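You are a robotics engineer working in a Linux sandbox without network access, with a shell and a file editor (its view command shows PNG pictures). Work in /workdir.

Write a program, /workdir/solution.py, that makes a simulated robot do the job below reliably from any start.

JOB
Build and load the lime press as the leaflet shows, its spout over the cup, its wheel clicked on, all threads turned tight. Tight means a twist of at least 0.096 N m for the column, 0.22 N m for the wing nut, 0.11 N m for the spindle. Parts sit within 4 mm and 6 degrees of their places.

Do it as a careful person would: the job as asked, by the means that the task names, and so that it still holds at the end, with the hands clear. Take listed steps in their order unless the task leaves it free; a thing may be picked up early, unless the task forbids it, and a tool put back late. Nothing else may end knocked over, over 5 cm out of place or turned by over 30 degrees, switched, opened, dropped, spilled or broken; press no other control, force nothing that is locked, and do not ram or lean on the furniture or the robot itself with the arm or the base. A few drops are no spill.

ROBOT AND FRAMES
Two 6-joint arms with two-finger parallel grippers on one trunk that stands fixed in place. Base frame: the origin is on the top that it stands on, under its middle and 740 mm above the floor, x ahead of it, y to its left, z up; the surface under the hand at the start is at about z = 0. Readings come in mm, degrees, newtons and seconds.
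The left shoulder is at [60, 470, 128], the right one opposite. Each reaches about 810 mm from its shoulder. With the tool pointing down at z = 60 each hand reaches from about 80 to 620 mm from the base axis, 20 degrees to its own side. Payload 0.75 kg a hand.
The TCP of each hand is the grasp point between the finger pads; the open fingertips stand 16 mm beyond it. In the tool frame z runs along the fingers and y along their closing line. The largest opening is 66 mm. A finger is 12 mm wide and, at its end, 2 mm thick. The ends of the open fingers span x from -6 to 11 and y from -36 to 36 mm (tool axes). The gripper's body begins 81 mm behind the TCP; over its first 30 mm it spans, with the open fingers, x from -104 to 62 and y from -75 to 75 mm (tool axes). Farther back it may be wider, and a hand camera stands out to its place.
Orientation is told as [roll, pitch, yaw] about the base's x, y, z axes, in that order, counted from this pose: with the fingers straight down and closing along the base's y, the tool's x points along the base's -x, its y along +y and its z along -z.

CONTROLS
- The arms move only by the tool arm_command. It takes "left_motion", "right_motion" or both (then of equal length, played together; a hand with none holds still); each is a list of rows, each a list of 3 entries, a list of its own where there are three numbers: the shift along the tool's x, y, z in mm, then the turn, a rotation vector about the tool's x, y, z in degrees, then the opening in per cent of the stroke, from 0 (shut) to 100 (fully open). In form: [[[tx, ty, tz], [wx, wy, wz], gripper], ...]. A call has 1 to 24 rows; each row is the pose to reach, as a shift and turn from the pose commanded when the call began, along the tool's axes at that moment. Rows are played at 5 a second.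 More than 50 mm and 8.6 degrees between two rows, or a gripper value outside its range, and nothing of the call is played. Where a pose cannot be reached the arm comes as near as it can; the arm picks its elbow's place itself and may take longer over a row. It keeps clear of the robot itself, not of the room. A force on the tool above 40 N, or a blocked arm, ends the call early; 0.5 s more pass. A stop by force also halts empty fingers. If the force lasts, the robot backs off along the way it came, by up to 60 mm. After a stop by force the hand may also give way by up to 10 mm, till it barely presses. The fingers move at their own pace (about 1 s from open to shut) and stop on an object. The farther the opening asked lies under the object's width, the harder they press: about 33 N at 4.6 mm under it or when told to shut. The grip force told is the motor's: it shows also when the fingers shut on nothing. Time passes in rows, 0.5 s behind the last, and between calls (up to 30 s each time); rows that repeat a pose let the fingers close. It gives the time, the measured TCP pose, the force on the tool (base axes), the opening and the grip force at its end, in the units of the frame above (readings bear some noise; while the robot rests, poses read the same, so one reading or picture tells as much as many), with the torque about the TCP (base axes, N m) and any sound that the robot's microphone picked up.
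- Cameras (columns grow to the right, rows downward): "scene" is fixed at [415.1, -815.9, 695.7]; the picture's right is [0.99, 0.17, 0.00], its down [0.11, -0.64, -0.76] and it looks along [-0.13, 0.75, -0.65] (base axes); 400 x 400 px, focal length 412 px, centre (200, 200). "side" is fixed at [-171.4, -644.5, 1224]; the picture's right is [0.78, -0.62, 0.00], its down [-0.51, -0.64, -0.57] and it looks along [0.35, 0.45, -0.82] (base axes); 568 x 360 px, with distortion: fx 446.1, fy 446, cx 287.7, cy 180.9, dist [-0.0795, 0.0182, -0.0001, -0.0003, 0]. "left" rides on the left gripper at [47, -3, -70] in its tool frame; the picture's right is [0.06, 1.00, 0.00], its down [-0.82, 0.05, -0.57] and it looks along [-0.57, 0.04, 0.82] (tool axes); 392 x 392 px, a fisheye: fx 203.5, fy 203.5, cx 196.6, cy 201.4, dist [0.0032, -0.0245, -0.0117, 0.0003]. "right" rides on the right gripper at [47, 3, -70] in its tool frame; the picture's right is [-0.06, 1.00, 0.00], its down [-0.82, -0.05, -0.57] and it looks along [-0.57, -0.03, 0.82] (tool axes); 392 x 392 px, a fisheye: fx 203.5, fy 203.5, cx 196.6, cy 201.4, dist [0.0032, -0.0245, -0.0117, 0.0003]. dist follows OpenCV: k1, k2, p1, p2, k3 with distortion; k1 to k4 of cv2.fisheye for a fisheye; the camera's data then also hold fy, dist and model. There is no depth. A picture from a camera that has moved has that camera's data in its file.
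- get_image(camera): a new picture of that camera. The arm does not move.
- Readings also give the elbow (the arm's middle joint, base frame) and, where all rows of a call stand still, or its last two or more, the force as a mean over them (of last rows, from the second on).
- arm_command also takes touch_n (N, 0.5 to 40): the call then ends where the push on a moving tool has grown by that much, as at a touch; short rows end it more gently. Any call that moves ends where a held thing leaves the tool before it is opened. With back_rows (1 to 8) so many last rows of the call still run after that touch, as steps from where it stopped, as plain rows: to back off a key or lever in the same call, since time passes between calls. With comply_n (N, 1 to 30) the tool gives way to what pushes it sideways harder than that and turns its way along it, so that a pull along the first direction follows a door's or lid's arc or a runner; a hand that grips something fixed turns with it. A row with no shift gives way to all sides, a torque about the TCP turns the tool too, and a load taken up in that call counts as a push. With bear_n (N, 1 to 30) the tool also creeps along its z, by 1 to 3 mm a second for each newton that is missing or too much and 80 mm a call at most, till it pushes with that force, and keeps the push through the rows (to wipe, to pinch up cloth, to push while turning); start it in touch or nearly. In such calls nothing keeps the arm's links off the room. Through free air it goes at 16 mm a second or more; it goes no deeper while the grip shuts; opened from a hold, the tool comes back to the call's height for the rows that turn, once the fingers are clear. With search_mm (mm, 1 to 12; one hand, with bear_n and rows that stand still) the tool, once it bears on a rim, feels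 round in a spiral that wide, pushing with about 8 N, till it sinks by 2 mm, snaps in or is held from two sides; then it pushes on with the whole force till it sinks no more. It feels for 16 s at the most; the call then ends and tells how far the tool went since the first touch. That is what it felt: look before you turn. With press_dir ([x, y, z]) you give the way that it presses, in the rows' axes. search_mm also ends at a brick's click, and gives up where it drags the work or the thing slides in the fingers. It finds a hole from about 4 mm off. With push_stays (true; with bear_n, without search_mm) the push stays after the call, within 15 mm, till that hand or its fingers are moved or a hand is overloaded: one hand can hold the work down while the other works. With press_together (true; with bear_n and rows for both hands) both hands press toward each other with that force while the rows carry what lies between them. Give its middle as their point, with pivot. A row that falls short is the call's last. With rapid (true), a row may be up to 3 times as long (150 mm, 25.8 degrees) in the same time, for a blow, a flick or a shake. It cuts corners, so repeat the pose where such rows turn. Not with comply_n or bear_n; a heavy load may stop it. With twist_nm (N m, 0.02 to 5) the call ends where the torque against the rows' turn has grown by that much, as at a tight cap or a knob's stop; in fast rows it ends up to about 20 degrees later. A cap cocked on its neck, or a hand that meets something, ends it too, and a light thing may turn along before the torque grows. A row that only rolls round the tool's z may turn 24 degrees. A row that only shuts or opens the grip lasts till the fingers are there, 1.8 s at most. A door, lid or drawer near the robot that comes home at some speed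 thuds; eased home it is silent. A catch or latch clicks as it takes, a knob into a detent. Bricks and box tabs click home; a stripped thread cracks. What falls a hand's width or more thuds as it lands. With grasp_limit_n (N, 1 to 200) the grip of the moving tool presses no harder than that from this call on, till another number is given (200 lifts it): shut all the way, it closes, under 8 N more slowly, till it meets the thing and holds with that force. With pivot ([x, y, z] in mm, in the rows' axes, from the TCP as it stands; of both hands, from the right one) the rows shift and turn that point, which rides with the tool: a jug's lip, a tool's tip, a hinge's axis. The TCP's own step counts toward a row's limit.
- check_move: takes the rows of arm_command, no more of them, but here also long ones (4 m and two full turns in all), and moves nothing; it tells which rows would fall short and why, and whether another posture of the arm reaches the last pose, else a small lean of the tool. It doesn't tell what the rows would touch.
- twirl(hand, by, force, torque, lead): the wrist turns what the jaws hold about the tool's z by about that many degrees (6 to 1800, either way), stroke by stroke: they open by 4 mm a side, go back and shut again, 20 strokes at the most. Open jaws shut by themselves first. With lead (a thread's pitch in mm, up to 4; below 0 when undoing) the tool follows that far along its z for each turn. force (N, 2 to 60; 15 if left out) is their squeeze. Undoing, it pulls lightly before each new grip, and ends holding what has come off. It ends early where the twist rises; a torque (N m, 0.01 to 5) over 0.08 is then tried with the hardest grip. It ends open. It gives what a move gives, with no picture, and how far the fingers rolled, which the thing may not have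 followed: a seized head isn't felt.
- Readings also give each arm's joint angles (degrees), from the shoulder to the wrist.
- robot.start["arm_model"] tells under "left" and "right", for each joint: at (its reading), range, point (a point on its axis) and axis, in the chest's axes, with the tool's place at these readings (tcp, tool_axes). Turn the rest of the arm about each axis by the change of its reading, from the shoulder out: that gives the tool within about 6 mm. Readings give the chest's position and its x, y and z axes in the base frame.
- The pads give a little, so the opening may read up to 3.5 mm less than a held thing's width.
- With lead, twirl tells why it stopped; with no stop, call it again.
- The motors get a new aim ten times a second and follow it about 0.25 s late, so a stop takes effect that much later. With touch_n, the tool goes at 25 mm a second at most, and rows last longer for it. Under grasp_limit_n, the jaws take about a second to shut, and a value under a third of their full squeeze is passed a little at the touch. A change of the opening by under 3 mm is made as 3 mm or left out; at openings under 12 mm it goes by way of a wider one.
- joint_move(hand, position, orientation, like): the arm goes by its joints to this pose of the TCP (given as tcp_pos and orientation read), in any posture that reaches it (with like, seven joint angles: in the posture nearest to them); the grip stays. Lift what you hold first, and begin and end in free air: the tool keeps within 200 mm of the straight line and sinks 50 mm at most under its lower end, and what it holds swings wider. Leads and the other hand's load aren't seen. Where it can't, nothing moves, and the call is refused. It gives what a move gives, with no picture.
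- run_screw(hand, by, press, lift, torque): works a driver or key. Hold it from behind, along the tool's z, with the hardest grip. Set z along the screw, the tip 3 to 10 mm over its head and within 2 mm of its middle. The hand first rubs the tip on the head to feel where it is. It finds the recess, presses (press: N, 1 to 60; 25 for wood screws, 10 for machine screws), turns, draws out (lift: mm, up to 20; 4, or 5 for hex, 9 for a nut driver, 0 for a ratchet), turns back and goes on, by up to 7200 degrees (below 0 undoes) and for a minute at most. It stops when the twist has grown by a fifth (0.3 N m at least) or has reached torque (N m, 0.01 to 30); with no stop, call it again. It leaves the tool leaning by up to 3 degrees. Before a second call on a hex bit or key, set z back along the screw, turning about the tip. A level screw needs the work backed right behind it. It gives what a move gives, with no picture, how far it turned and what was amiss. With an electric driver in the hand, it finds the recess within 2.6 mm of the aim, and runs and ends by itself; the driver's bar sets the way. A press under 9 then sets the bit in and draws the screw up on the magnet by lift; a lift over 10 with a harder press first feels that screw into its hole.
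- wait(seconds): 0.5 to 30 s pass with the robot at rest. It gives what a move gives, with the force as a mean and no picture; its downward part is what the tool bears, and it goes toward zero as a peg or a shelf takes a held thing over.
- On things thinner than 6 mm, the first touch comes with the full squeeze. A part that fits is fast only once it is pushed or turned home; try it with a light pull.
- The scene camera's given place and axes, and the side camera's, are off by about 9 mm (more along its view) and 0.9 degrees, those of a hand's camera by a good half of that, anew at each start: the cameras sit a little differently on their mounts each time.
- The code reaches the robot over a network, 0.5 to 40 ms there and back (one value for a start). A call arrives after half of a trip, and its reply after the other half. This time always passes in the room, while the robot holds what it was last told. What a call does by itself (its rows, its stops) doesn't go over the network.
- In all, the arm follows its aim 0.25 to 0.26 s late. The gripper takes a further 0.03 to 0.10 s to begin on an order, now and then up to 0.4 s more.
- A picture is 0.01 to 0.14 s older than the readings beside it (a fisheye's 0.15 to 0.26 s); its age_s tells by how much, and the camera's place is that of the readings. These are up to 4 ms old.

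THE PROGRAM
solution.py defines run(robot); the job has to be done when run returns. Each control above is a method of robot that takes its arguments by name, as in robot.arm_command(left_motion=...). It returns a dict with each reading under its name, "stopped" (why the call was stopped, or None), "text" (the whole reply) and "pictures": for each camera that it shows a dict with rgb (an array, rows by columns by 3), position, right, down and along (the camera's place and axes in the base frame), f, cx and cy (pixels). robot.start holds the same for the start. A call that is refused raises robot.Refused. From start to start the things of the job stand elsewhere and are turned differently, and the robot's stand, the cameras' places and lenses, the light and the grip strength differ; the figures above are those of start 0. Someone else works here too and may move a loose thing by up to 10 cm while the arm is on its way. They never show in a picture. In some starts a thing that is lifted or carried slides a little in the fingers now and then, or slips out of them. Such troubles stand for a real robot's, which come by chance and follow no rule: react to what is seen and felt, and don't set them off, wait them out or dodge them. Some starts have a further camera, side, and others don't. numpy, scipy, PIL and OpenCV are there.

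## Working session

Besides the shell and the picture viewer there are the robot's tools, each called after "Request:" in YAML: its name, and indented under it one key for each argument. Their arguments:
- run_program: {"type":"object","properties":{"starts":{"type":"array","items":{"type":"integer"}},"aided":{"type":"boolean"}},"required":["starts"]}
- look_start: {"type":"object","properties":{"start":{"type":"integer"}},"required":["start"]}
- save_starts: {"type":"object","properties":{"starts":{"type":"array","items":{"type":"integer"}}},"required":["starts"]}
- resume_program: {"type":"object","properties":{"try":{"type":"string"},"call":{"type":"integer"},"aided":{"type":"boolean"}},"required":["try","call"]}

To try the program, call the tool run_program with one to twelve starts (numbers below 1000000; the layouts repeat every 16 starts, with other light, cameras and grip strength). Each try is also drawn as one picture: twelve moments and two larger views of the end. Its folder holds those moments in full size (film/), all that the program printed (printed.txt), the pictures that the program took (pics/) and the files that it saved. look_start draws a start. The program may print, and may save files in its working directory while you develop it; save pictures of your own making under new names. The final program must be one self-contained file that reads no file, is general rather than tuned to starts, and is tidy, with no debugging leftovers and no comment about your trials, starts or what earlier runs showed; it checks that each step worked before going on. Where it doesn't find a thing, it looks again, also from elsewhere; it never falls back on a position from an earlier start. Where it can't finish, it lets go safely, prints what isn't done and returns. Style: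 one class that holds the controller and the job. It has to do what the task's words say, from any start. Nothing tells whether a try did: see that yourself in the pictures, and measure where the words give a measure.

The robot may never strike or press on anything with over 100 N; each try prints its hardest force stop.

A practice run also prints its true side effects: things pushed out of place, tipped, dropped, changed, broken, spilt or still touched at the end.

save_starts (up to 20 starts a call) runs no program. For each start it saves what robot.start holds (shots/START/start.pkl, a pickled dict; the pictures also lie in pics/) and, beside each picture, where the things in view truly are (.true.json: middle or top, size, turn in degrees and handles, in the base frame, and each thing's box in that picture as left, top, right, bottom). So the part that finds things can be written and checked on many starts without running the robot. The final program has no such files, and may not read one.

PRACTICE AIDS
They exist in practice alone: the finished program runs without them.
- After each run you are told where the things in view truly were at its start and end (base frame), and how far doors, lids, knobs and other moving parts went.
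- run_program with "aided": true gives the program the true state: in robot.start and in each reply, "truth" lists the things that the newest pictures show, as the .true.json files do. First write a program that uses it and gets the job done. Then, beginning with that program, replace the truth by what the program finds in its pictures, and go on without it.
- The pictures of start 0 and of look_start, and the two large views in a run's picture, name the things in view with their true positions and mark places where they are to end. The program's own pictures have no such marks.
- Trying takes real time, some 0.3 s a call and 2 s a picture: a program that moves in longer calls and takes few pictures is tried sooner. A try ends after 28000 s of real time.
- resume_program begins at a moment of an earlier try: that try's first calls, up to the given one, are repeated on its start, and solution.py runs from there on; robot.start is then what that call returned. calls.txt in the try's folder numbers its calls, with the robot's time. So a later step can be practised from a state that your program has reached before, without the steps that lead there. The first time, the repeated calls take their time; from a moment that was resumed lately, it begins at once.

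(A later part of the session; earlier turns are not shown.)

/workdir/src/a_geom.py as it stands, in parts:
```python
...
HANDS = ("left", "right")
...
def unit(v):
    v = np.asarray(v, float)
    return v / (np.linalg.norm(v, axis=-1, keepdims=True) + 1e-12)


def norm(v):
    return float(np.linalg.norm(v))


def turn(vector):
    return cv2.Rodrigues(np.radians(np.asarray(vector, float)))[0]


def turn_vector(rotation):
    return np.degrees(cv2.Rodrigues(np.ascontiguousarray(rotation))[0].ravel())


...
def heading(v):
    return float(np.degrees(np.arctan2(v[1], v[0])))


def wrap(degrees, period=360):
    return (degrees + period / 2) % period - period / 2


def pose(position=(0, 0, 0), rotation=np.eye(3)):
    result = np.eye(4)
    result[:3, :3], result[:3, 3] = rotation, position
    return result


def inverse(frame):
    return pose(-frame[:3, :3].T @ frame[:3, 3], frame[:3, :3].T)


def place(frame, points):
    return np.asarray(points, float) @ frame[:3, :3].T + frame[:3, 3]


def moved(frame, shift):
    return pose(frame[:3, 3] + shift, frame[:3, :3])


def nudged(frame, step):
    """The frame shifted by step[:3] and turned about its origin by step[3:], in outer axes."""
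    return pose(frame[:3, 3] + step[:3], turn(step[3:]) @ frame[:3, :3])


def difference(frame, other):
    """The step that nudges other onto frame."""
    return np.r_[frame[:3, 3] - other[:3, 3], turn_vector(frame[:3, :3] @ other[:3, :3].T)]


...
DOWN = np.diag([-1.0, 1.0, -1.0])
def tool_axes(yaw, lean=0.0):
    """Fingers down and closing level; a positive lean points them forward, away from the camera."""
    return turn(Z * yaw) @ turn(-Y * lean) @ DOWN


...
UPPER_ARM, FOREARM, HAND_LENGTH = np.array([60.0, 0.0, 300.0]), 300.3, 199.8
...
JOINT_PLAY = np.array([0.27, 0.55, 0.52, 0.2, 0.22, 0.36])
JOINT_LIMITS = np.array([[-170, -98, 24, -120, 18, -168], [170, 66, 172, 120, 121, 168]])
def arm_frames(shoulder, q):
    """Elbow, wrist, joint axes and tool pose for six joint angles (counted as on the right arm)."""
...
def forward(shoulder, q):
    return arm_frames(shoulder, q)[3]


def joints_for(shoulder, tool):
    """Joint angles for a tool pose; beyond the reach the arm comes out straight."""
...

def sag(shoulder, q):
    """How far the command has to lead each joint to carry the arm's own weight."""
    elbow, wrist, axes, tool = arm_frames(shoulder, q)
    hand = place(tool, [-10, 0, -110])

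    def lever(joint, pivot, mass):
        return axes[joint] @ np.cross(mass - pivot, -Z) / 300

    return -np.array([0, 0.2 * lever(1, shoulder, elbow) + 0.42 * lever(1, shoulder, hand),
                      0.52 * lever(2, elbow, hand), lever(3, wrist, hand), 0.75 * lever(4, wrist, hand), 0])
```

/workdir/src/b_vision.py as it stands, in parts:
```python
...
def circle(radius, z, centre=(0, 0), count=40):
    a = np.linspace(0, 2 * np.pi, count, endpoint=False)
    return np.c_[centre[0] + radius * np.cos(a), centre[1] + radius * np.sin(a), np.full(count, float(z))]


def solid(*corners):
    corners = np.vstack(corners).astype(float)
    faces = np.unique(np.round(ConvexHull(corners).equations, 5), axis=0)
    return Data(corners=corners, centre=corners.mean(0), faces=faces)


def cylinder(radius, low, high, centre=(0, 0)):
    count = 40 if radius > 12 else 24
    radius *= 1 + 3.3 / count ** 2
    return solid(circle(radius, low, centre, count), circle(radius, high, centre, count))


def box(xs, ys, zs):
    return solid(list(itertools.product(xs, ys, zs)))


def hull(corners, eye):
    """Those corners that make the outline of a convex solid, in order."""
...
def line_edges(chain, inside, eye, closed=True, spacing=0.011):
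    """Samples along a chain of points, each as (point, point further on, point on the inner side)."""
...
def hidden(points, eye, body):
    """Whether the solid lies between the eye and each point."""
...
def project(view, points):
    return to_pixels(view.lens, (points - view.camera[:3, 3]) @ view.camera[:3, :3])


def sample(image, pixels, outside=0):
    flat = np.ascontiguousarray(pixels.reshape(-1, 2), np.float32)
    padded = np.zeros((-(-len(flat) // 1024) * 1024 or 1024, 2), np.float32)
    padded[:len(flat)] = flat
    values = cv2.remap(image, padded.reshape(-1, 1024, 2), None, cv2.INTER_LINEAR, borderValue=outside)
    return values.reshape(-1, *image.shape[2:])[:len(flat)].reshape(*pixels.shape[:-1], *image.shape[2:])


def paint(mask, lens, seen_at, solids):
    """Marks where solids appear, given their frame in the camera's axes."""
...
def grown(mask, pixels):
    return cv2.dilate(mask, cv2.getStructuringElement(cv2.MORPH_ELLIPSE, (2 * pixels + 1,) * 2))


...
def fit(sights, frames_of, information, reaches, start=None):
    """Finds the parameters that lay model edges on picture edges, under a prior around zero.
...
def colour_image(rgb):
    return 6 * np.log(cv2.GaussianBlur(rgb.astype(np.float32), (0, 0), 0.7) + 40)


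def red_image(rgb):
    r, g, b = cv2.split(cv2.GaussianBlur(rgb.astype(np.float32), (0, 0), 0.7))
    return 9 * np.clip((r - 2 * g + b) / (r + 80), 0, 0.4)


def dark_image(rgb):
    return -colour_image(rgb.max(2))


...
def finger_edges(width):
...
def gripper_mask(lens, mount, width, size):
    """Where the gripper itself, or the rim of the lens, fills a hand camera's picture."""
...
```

View /workdir/v/a.png

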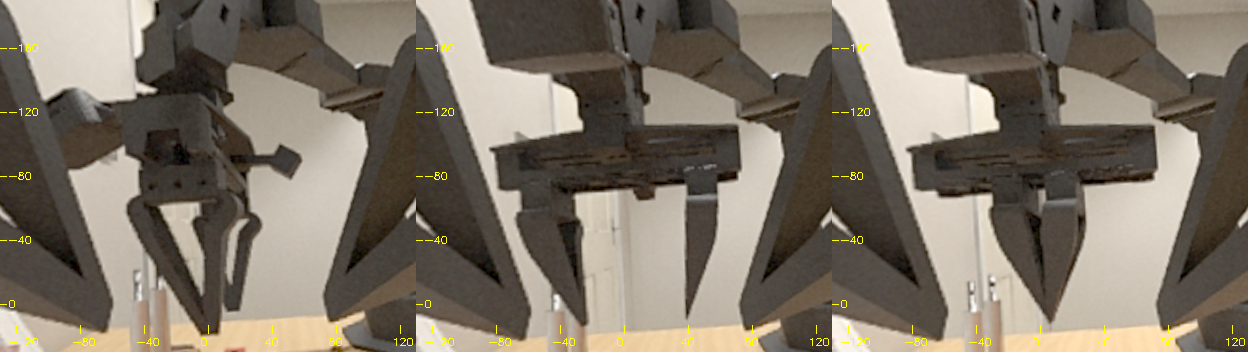

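```bash
cd /workdir; cat > src/c_parts.py <<'E'


# ---------------------------------------------------------------- the parts (origin under the middle)

def shape(*solids, rims=(), **traits):
    return Data(solids=solids, rims=[(rim, 1) for rim in rims], **traits)


PLATE_TOP, RING_AT, PEDESTAL_AT, STUD_SPAN = 21.0, -45.5, 28.0, 70.0
PEDESTAL = cylinder(30, PLATE_TOP, 60, (PEDESTAL_AT, 0))
STUDS = [cylinder(4, PLATE_TOP, 37, (PEDESTAL_AT, side * STUD_SPAN)) for side in (1, -1)]
PLATE = solid(box((-77.4, 77.4), (-100, 100), (10.6, 15.5)).corners, box((-72, 72), (-94.6, 94.6), (16, PLATE_TOP)).corners)
BASE = shape(box((-78, 78), (-100, 100), (0, PLATE_TOP)), PEDESTAL, cylinder(27, PLATE_TOP, 25, (RING_AT, 0)), *STUDS)
LEAFLET = shape(solid([[x, y, z] for x, z in ((180, 0), (332, 262), (420, 0), (420, 262)) for y in (-218, 212)]))

SHAPES = {
    "cup": shape(cylinder(22, 0, 36), rims=[circle(22, 36), circle(19.5, 36)]),
    "pan": shape(cylinder(42, 0, 22), box((40, 60), (-7, 7), (0, 10)), rims=[circle(42, 22), circle(40, 22)]),
    "disc": shape(cylinder(25.5, 0, 8)),
    "basket": shape(cylinder(29.5, 0, 62), rims=[circle(29.5, 62), circle(27.5, 62)]),
    "lime": shape(cylinder(23, 0, 12)),
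    "plunger": shape(cylinder(25.5, 0, 10), cylinder(8, 10, 56)),
    "column": shape(cylinder(9.5, 0, 137), cylinder(4, 137, 167)),
    "crossbar": shape(box((-88, 88), (-15, 15), (0, 14)), cylinder(12, 14, 18)),
    "washer": shape(cylinder(11, 0, 3)),
    "nut": shape(cylinder(8, 0, 10), box((-19.5, 19.5), (-1.5, 1.5), (5, 21))),
    "spindle": shape(cylinder(6, 0, 50), cylinder(14, 50, 66), cylinder(5, 66, 78)),
    "wheel": shape(cylinder(25, 0, 22)),
}


def base_edges(eye):
    """The edges at which the base's red falls off: round the plate and on both sides of the ring."""
    plate = line_edges(hull(PLATE.corners, eye), PLATE.centre, eye, spacing=0.02)
    plate = plate[(np.abs(plate[:, 0, 0]) < 68) | (np.abs(plate[:, 0, 1]) < 90)]
    out = circle(1, 0)
    along, towards = np.cross(Z, out), out @ unit((eye - X * RING_AT) * [1, 1, 0])
    pieces = [plate]
    for radius, side in ((23.65, -1), (27, 1)):
        points = X * RING_AT + out * radius + Z * (PLATE_TOP + 3 * (side * towards < 0))[:, None]
        pieces.append(np.stack([points, points + 0.3 * along, points + 0.3 * side * out], 1))
    edges = np.vstack(pieces)
    return edges[~hidden(edges[:, 0], eye, cylinder(32, PLATE_TOP, 62, (PEDESTAL_AT, 0)))]


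# ---------------------------------------------------------------- room that the hand needs

def lattice(xs, ys, zs, spacing=16):
    axes = [np.linspace(low, high, int((high - low) / spacing) + 2) for low, high in (xs, ys, zs)]
    points = np.array(list(itertools.product(*axes)))
    return points[((points == points.min(0)) | (points == points.max(0))).any(1)]


HAND_POINTS = np.vstack([lattice((-42, 24), (-76, 76), (-110, -76)), lattice((-104, -42), (-24, 24), (-145, -84)),
                         lattice((30, 62), (-12, 12), (-96, -70)), lattice((-30, 30), (-30, 30), (-200, -125), 25)])
FINGER_POINTS = np.vstack([lattice((back, front), (0, thick), (z, z), 10)[::2] for z, back, front, thick in (
    (16, -1, 9, 2), (8, -4, 10, 4), (0, -7, 11, 7), (-12, -14, 12, 11), (-25, -22, 14, 14), (-40, -31, 17, 17),
    (-56, -40, 20, 19))])


def finger_points(width):
    right = FINGER_POINTS + Y * width / 2
    return np.vstack([right, right * [1, -1, 1]])


def surface_points(solids):
    points = []
    for body in solids:
        corners = body.corners[::max(1, len(body.corners) // 20)]
        for edge in ConvexHull(corners).simplices[:, :2]:
            a, b = corners[edge]
            points.append(np.linspace(a, b, int(norm(a - b) / 14) + 2))
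    return np.unique(np.round(np.vstack(points), 1), axis=0)


def distance_to(obstacles, points):
    """The least distance of the points from any of these (frame, solids), at most 60 mm."""
    least = 60.0
    for frame, solids in obstacles:
        local = (points - frame[:3, 3]) @ frame[:3, :3]
        for body in solids:
            near = local[((local > body.low - least) & (local < body.high + least)).all(1)]
            if len(near):
                least = min(least, (near @ body.faces[:, :3].T + body.faces[:, 3]).max(1).min())
            if least < 0:
                return least
    return least


def distance_to_link(points, a, b):
    along = np.clip((points - a) @ (b - a) / norm(b - a) ** 2, 0, 1)
    return np.linalg.norm(points - a - along[:, None] * (b - a), axis=1).min()
E
python3 - <<'E'
import re
s=open('/workdir/src/b_vision.py').read()
s=s.replace("return Data(corners=corners, centre=corners.mean(0), faces=faces)","return Data(corners=corners, centre=corners.mean(0), faces=faces, low=corners.min(0), high=corners.max(0))")
open('/workdir/src/b_vision.py','w').write(s)
s=open('/workdir/src/a_geom.py').read()
s=s.replace('''def sag(shoulder, q):''','''def reach_to_spare(shoulder, tool):
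    """How far a pose is from the end of the arm's reach (mm) or of a joint's range (degrees)."""
    q = joints_for(shoulder, tool)
    stretch = 603 - norm(tool[:3, 3] - HAND_LENGTH * tool[:3, 2] - shoulder)
    return min(stretch, np.delete(q - JOINT_LIMITS[0], 2).min(), (JOINT_LIMITS[1] - q).min())


def sag(shoulder, q):''')
open('/workdir/src/a_geom.py','w').write(s)
E
cat > src/m_motion.py <<'E'


class Trouble(Exception):
    """A step has not come out as it should."""


ARM_DOUBT = np.array([1.2, 0.7, 0.7, 2, 2, 2, 4, 4, 5, 0.5, 0.5, 0.5])
POSTURE_DOUBT = 0.1
OPEN = 66.0


class LimePress:
    def __init__(self, robot):
        self.robot = robot
        self.reply = robot.start
        self.arms = {}
        for index, hand in enumerate(HANDS):
            picture = robot.start["pictures"][hand]
            left, _, right = np.linalg.svd(np.array([picture[key] for key in ("right", "down", "along")]).T)
            self.arms[hand] = Data(
                name=hand, side=1 - 2 * index, errors=slice(12 * index, 12 * index + 12),
                shoulder=np.round(robot.start["chest position"]) + robot.start["arm_model"][hand]["point"][1],
                lens=Data(f=picture["f"], centre=np.array([picture["cx"], picture["cy"]]), dist=picture["dist"]),
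                mount=inverse(self.read_pose(hand)) @ pose(picture["position"], left @ right),
                play=np.zeros(6), local=np.zeros(6), opening=OPEN, load=None, hold=None)
        self.errors = np.zeros(27)
        self.doubt = np.diag(np.r_[ARM_DOUBT, ARM_DOUBT, 15, 15, 4] ** 2)
        self.base_guess = None
        self.parts = []

    # ------------------------------------------------------------ where the arms are

    def read_pose(self, hand):
        roll, pitch, yaw = self.reply[hand + "_orientation"]
        return pose(self.reply[hand + "_tcp_pos"], turn(Z * yaw) @ turn(Y * pitch) @ turn(X * roll) @ DOWN)

    def read_joints(self, arm):
        return joints_for(arm.shoulder, self.read_pose(arm.name))

    def offsets(self, arm):
        return self.errors[arm.errors][:6] + arm.local

    def joints(self, arm):
        return self.read_joints(arm) + self.offsets(arm)

    def tool(self, arm):
        return forward(arm.shoulder, self.joints(arm))

    def width(self, arm):
        return self.reply[arm.name + "_grip_width"]

    def base(self, errors=None):
        x, y, yaw = (self.errors if errors is None else errors)[24:]
        return nudged(self.base_guess, np.array([x, y, 0, 0, 0, yaw]))

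    # ------------------------------------------------------------ moving

    def send(self, arm, rows, **options):
        rows = [[row[:3, 3].tolist(), turn_vector(row[:3, :3]).tolist(), arm.opening / OPEN * 100] for row in rows]
        self.reply = self.robot.arm_command(**{arm.name + "_motion": rows}, **options)
        return not self.reply["stopped"] and "out of reach" not in self.reply["text"]

    def run_joints(self, arm, track, contact=False, **options):
        """Follows joint angles, leading each joint by its sag and by the play that friction causes."""
        last, play = self.read_joints(arm), arm.play
        command = forward(arm.shoulder, last + sag(arm.shoulder, last) + play)
        aims = [command]
        for q in np.array(track) - self.offsets(arm):
            play = play + (np.sign(q - last) * JOINT_PLAY - play) * np.clip((np.abs(q - last) - 0.015) / 0.03, 0, 1)
            last, aim = q, q + sag(arm.shoulder, q) + play
            before = aims[-1]
            step = difference(forward(arm.shoulder, aim), before)
            rolls = norm(step[:3]) < 0.05 and norm(np.cross(step[3:], before[:3, 2])) < 0.05
            count = int(max(norm(step[:3]) / 49, norm(step[3:]) / (23.5 if rolls else 8.4))) + 1
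            aims += [nudged(before, step * (index + 1) / count) for index in range(count)]
        for first in range(0, len(aims) - 1, 24):
            arrived = self.send(arm, [inverse(aims[first]) @ row for row in aims[first + 1:first + 25]], **options)
            if not arrived:
                break
        now = self.read_joints(arm)
        arm.play = aim - now - sag(arm.shoulder, now)
        if not arrived:
            arm.play = -sag(arm.shoulder, now) if self.reply["stopped"] else np.zeros(6)
        elif not contact:
            arm.play = np.clip(arm.play, -JOINT_PLAY * 1.15, JOINT_PLAY * 1.15)
        return arrived

    def paced(self, arm, joints_at, pace, ease=True):
        """Rows along a way, none longer than pace, the last ones shorter."""
        samples = [forward(arm.shoulder, joints_at(part)) for part in np.linspace(0, 1, 9)]
        steps = np.array([difference(b, a) for a, b in zip(samples, samples[1:])])
        count = 8 * max(np.linalg.norm(steps[:, :3], axis=1).max() / pace,
                        np.linalg.norm(steps[:, 3:], axis=1).max() / min(7.0, pace / 3))
        parts = list(np.linspace(0, 1, int(count) + 2)[1:])
        if ease:
            parts[-1:] = [1 - 0.4 / len(parts), 1 - 0.12 / len(parts), 1]
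        return [joints_at(part) for part in parts]

    def slide(self, arm, goal, pace=20.0, **options):
        """Moves the tool on a straight line."""
        start = self.tool(arm)
        step = difference(goal, start)
        track = self.paced(arm, lambda part: joints_for(arm.shoulder, nudged(start, step * part)), pace)
        return self.run_joints(arm, track, **options)

    def grip(self, arm, width, **options):
        arm.opening = float(np.clip(width, 0, OPEN))
        self.send(arm, [np.eye(4)], **options)

    # ------------------------------------------------------------ finding a way

    def obstacles(self, without=()):
        found = [(part.frame, part.shape.solids) for part in self.parts
                 if part.frame is not None and not any(part is other for other in without)]
        if self.base_guess is not None:
            found += [(self.base(), BASE.solids + LEAFLET.solids)]
        return found

    def clearance(self, arm, q, obstacles, carried):
        """The room around the hand, the forearm and the carried points (tool axes) at these joint angles."""
        elbow, wrist, _, tool = arm_frames(arm.shoulder, q)
        points = place(tool, np.vstack([HAND_POINTS, carried]))
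        forearm = np.linspace(wrist, elbow, 20) - Z * 32
        own = min(distance_to_link(points, arm.shoulder - Z * 128, arm.shoulder) - 62,
                  distance_to_link(points, arm.shoulder, elbow) - 45)
        return min(distance_to(obstacles, np.vstack([points, forearm])), points[:, 2].min() - 10, own + 15)

    def carried_points(self, arm):
        points = finger_points(self.width(arm))
        return np.vstack([points, place(arm.hold, surface_points(arm.load.shape.solids))]) if arm.load else points

    def travel(self, arm, goal, pace=42.0):
        """Takes the hand to a pose by the shortest of several arches that leaves room all round."""
        obstacles, carried = self.obstacles([arm.load]), self.carried_points(arm)
        ends = self.joints(arm), joints_for(arm.shoulder, goal)
        frames = [forward(arm.shoulder, q) for q in ends]

        def raised(frame, height, pull):
            inward = unit((arm.shoulder - frame[:3, 3]) * [1, 1, 0])
            pull = min(pull, max(0.0, norm((arm.shoulder - frame[:3, 3])[:2]) - 280))
            frame = moved(frame, Z * max(0.0, height - frame[2, 3]) + inward * pull)
            for _ in range(20):
                if norm(frame[:3, 3] - HAND_LENGTH * frame[:3, 2] - arm.shoulder) < 597:
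                    break
                frame = moved(frame, inward * 8)
            return np.clip(joints_for(arm.shoulder, frame), *JOINT_LIMITS)

        def length(a, b):
            return max(norm(forward(arm.shoulder, a)[:3, 3] - forward(arm.shoulder, b)[:3, 3]),
                       2.5 * np.abs(a - b).max())

        wanted = [min(30.0, self.clearance(arm, q, obstacles, carried)) - 1.5 for q in ends]
        lowest = min(frame[2, 3] for frame in frames)
        routes = [list(ends)] + [[ends[0], *(raised(frame, height, pull) for frame in frames), ends[1]]
                                 for height in lowest + np.array([20, 50, 90, 130, 180, 240]) for pull in (0, 70, 160)]
        best, best_cost = None, np.inf
        for total, route in sorted(((sum(map(length, r, r[1:])), r) for r in routes), key=lambda entry: entry[0]):
            cost, gone = total, 0.0
            for a, b in zip(route, route[1:]):
                span = length(a, b)
                count = int(span / 14) + 1
                for part in (np.arange(count) + 0.5) / count:
                    if cost >= best_cost:
                        break
                    at = gone + part * span
                    need = min(30.0, wanted[0] + 0.15 * at, wanted[1] + 0.15 * (total - at))
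                    room = self.clearance(arm, a + part * (b - a), obstacles, carried)
                    cost += 0.5 * max(0.0, need - room) ** 2 + 3000 * (room < min(4.0, need))
                gone += span
            if cost < best_cost:
                best, best_cost = route, cost
        if best_cost > 3000:
            raise Trouble(f"the {arm.name} arm finds no free way")
        track = []
        for a, b in zip(best, best[1:]):
            if b is best[-1] or length(a, b) > 1:
                track += self.paced(arm, lambda part: a + part * (b - a), pace, ease=b is best[-1])
        return self.run_joints(arm, track)

    def facing(self, arm, azimuth, radius, height, lean=0.0, roll=0.0):
        """A pose given from the arm's shoulder, with the azimuth counted towards the other arm."""
        yaw = -arm.side * azimuth
        position = arm.shoulder * [1, 1, 0] + turn(Z * yaw) @ [radius, 0, height]
        return pose(position, tool_axes(yaw + roll, lean))

    def park(self, arm):
        self.travel(arm, self.facing(arm, 15, 270, 230))
E
cat > src/n_sight.py <<'E'

    # ------------------------------------------------------------ looking

    def look(self, arm):
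        self.reply = self.robot.wait(seconds=0.5)
        rgb = self.robot.get_image(camera=arm.name)["pictures"][arm.name]["rgb"]
        view = Data(arm=arm, lens=arm.lens, rgb=rgb, image=colour_image(rgb), joints=self.read_joints(arm),
                    width=self.width(arm), local=arm.local)
        return self.aligned(view)

    def camera(self, view, errors, local):
        own = errors[view.arm.errors]
        return forward(view.arm.shoulder, view.joints + own[:6] + local) @ nudged(view.arm.mount, own[6:])

    def aligned(self, view):
        """Brings a view's camera pose and the mask of its own gripper up to date."""
        view.camera = self.camera(view, self.errors, view.local)
        view.mount = nudged(view.arm.mount, self.errors[view.arm.errors][6:])
        view.blocked = grown(gripper_mask(view.lens, view.mount, view.width, view.rgb.shape[:2]), 3)
        return view

    def learn_mount(self, arm, views):
        """Finds how the camera sits on the gripper from the outlines of the fingers."""
        sights = [Data(lens=arm.lens, image=dark_image(view.rgb), blocked=0 * view.blocked,
                       edges=lambda eye, width=view.width: finger_edges(width)) for view in views]
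        prior = np.diag(ARM_DOUBT[6:] ** -2)
        result = fit(sights, lambda x: [inverse(nudged(arm.mount, x))] * len(views), prior, (30, 20, 12, 6, 3, 2))
        if result.support > 0.4:
            own = slice(arm.errors.start + 6, arm.errors.stop)
            self.errors[own] = result.x
            self.doubt[own, own] = np.linalg.inv(result.information) + np.diag([0.2, 0.2, 0.5, 0.1, 0.1, 0.1]) ** 2

    def learn_from_base(self, view, reaches=(6, 4, 2.5), hiding=()):
        """Refines the errors of the arm and the place of the base from the base's edges in a view."""
        blocked = self.aligned(view).blocked.copy()
        for frame, solids in hiding:
            paint(blocked, view.lens, inverse(view.camera) @ frame, solids)
        information = np.eye(33) / POSTURE_DOUBT ** 2
        information[:27, :27] = np.linalg.inv(self.doubt)

        def frames_of(x):
            errors = self.errors + x[:27]
            return [inverse(self.camera(view, errors, x[27:])) @ self.base(errors)]

        sight = Data(lens=view.lens, image=red_image(view.rgb), blocked=grown(blocked, 3), edges=base_edges)
        result = fit([sight], frames_of, information, reaches)
        if result.count < 30 or result.support < 0.45:
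            return False
        self.errors = self.errors + result.x[:27]
        self.doubt = np.linalg.inv(result.information)[:27, :27]
        view.local = result.x[27:]
        self.aligned(view)
        return True

    def spot_base(self, views):
        """The rough place of the base: the largest red patch, with the black ring at its near side."""
        grid = np.stack([*np.meshgrid(np.arange(100, 600, 4.0), np.arange(-400, 400, 4.0), indexing="ij")], -1)
        grid = np.dstack([grid, np.full(grid.shape[:2], PLATE_TOP)])
        red, seen = 0.0, 0.0
        for view in views:
            pixels = project(view, grid)
            free = sample(view.blocked, pixels, 1) == 0
            red, seen = red + free * (sample(red_image(view.rgb), pixels) > 1.2), seen + free
        patch = cv2.morphologyEx((red > 0.4 * seen).astype(np.uint8), cv2.MORPH_CLOSE, np.ones((4, 4), np.uint8))
        patch = cv2.morphologyEx(patch, cv2.MORPH_OPEN, np.ones((11, 11), np.uint8))
        _, labels, stats, _ = cv2.connectedComponentsWithStats(patch)
        if len(stats) < 2 or stats[1:, cv2.CC_STAT_AREA].max() < 1100:
            return None
        points = grid[labels == 1 + stats[1:, cv2.CC_STAT_AREA].argmax()][:, :2]
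        centre, size, yaw = cv2.minAreaRect(points.astype(np.float32))
        return pose([*centre, 0], turn(Z * wrap(yaw + 90 * (size[0] > size[1]), 180)))

    def survey(self, arm, shift=0):
        """Views of the arm's half of the table."""
        views, arm.local = [], np.zeros(6)
        stops = ((50, 440, 5), (48, 290, 0), (5, 290, 0), (15, 430, 0))
        for azimuth, radius, lean in stops:
            self.travel(arm, self.facing(arm, azimuth + shift, radius, 245, lean))
            views.append(self.look(arm))
        return views

    def viewpoint(self, target, yaw, lean, distance):
        """The tool pose that shows a point at this distance from the camera, clear of the fingers."""
        axes = tool_axes(yaw, lean)
        return pose(target - axes @ ([47, 0, -70] + distance * unit([-0.3, 0, 1])), axes)

    def calibrate(self):
        """Looks the table over, finds the base and learns from it how far the arms' readings are off."""
        left, right = self.arms.values()
        views = []
        for arm in (left, right):
            views += self.survey(arm)
            self.learn_mount(arm, views[-4:])
        self.base_guess = self.spot_base([self.aligned(view) for view in views])
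        if self.base_guess is None:
            raise Trouble("the base is not to be seen")
        for arm in (right, left):
            middle = place(self.base(), [0, 0, PLATE_TOP])
            azimuth = heading(middle - arm.shoulder)
            for roll, lean, distance in ((0, 12, 300), (55, 10, 280), (0, 30, 300), (-55, 10, 280)):
                goal = self.viewpoint(middle, azimuth - arm.side * roll, lean, distance)
                goal = moved(goal, Z * max(0.0, 225 - goal[2, 3]))
                while reach_to_spare(arm.shoulder, goal) < 5 and norm((goal[:3, 3] - arm.shoulder)[:2]) > 350:
                    goal = moved(goal, turn(Z * azimuth) @ X * -10)
                self.travel(arm, goal)
                views.append(self.look(arm))
                self.learn_from_base(views[-1], (22, 14, 8, 5, 3, 2.5))
            self.park(arm)
        for view in views[:8]:
            self.learn_from_base(view, (10, 6, 4, 2.5))
        return [self.aligned(view) for view in views]
E
cat > src/x_dbg.py <<'E'


import pickle,time,traceback
np.set_printoptions(precision=1,suppress=True,linewidth=200)
LOG=[]; TRUTH={}
class Spy:
    def __init__(s,robot):
        s.r=robot; s.start=robot.start; s.n=0; s.note(robot.start); s.last=robot.start
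    def note(s,r):
        if r.get('truth'):
            T=r['truth']; T=T['things'] if isinstance(T,dict) else T
            for n in {t['name'] for t in T}:
                new=[t for t in T if t['name']==n]
                if len(new)>=len(TRUTH.get(n,[])): TRUTH[n]=new
                else: TRUTH[n]=new+sorted(TRUTH[n],key=lambda o:-min(norm(np.subtract(o['centre'],t['centre'])) for t in new))[:len(TRUTH[n])-len(new)]
    def __getattr__(s,k):
        f=getattr(s.r,k)
        def g(**a):
            s.n+=1; r=f(**a); s.note(r); s.last=r; return r
        return g
_look=LimePress.look
def look(c,arm,tag=None):
    v=_look(c,arm); v.tag=tag; v.n=c.robot.n; v.t=c.reply['time']; v.truth=c.robot.last.get('truth'); v.hold=arm.hold; v.load=arm.load and arm.load.kind; LOG.append(v); return v
LimePress.look=look
def save(c):
    out=[]
    for v in LOG:
        d=dict(vars(v)); d['arm']=Data(**{k:x for k,x in vars(v.arm).items() if k not in('load',)}); d.pop('image',0); d.pop('blocked',0); d.pop('cues',0); d.pop('field',0); out.append(Data(**d))
    pickle.dump(Data(views=out,errors=c.errors,doubt=c.doubt,base_guess=c.base_guess,start={k:x for k,x in c.robot.start.items() if k!='pictures'}),open('log.pkl','wb'))
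def say(c): print('\n'.join(l for l in c.reply['text'].split('\n') if not l.startswith(('left_','right_','chest','time','left joints','right joints'))))
def run(robot):
    c=LimePress(Spy(robot))
    try: experiment(c)
    except Exception: traceback.print_exc(file=__import__('sys').stdout)
    finally: save(c)
E
cat > build.sh <<'E'
#!/bin/bash
# build.sh [experiment file]
cd /workdir; if [ -n "$1" ]; then cat src/[a-w]_*.py src/x_dbg.py $1 > solution.py; else cat src/[a-w]_*.py src/z_*.py > solution.py; fi; python3 -m py_compile solution.py
E
chmod +x build.sh
cat > ex.py <<'E'
def experiment(c):
    t=time.process_time()
    views=c.calibrate(); print('errors',c.errors,'base',c.base()[:3,3],heading(c.base()[:3,0]),[norm(v.local)>0 for v in views],c.reply['time'],time.process_time()-t)
E
./build.sh ex.py
```

```text
(no output)
```

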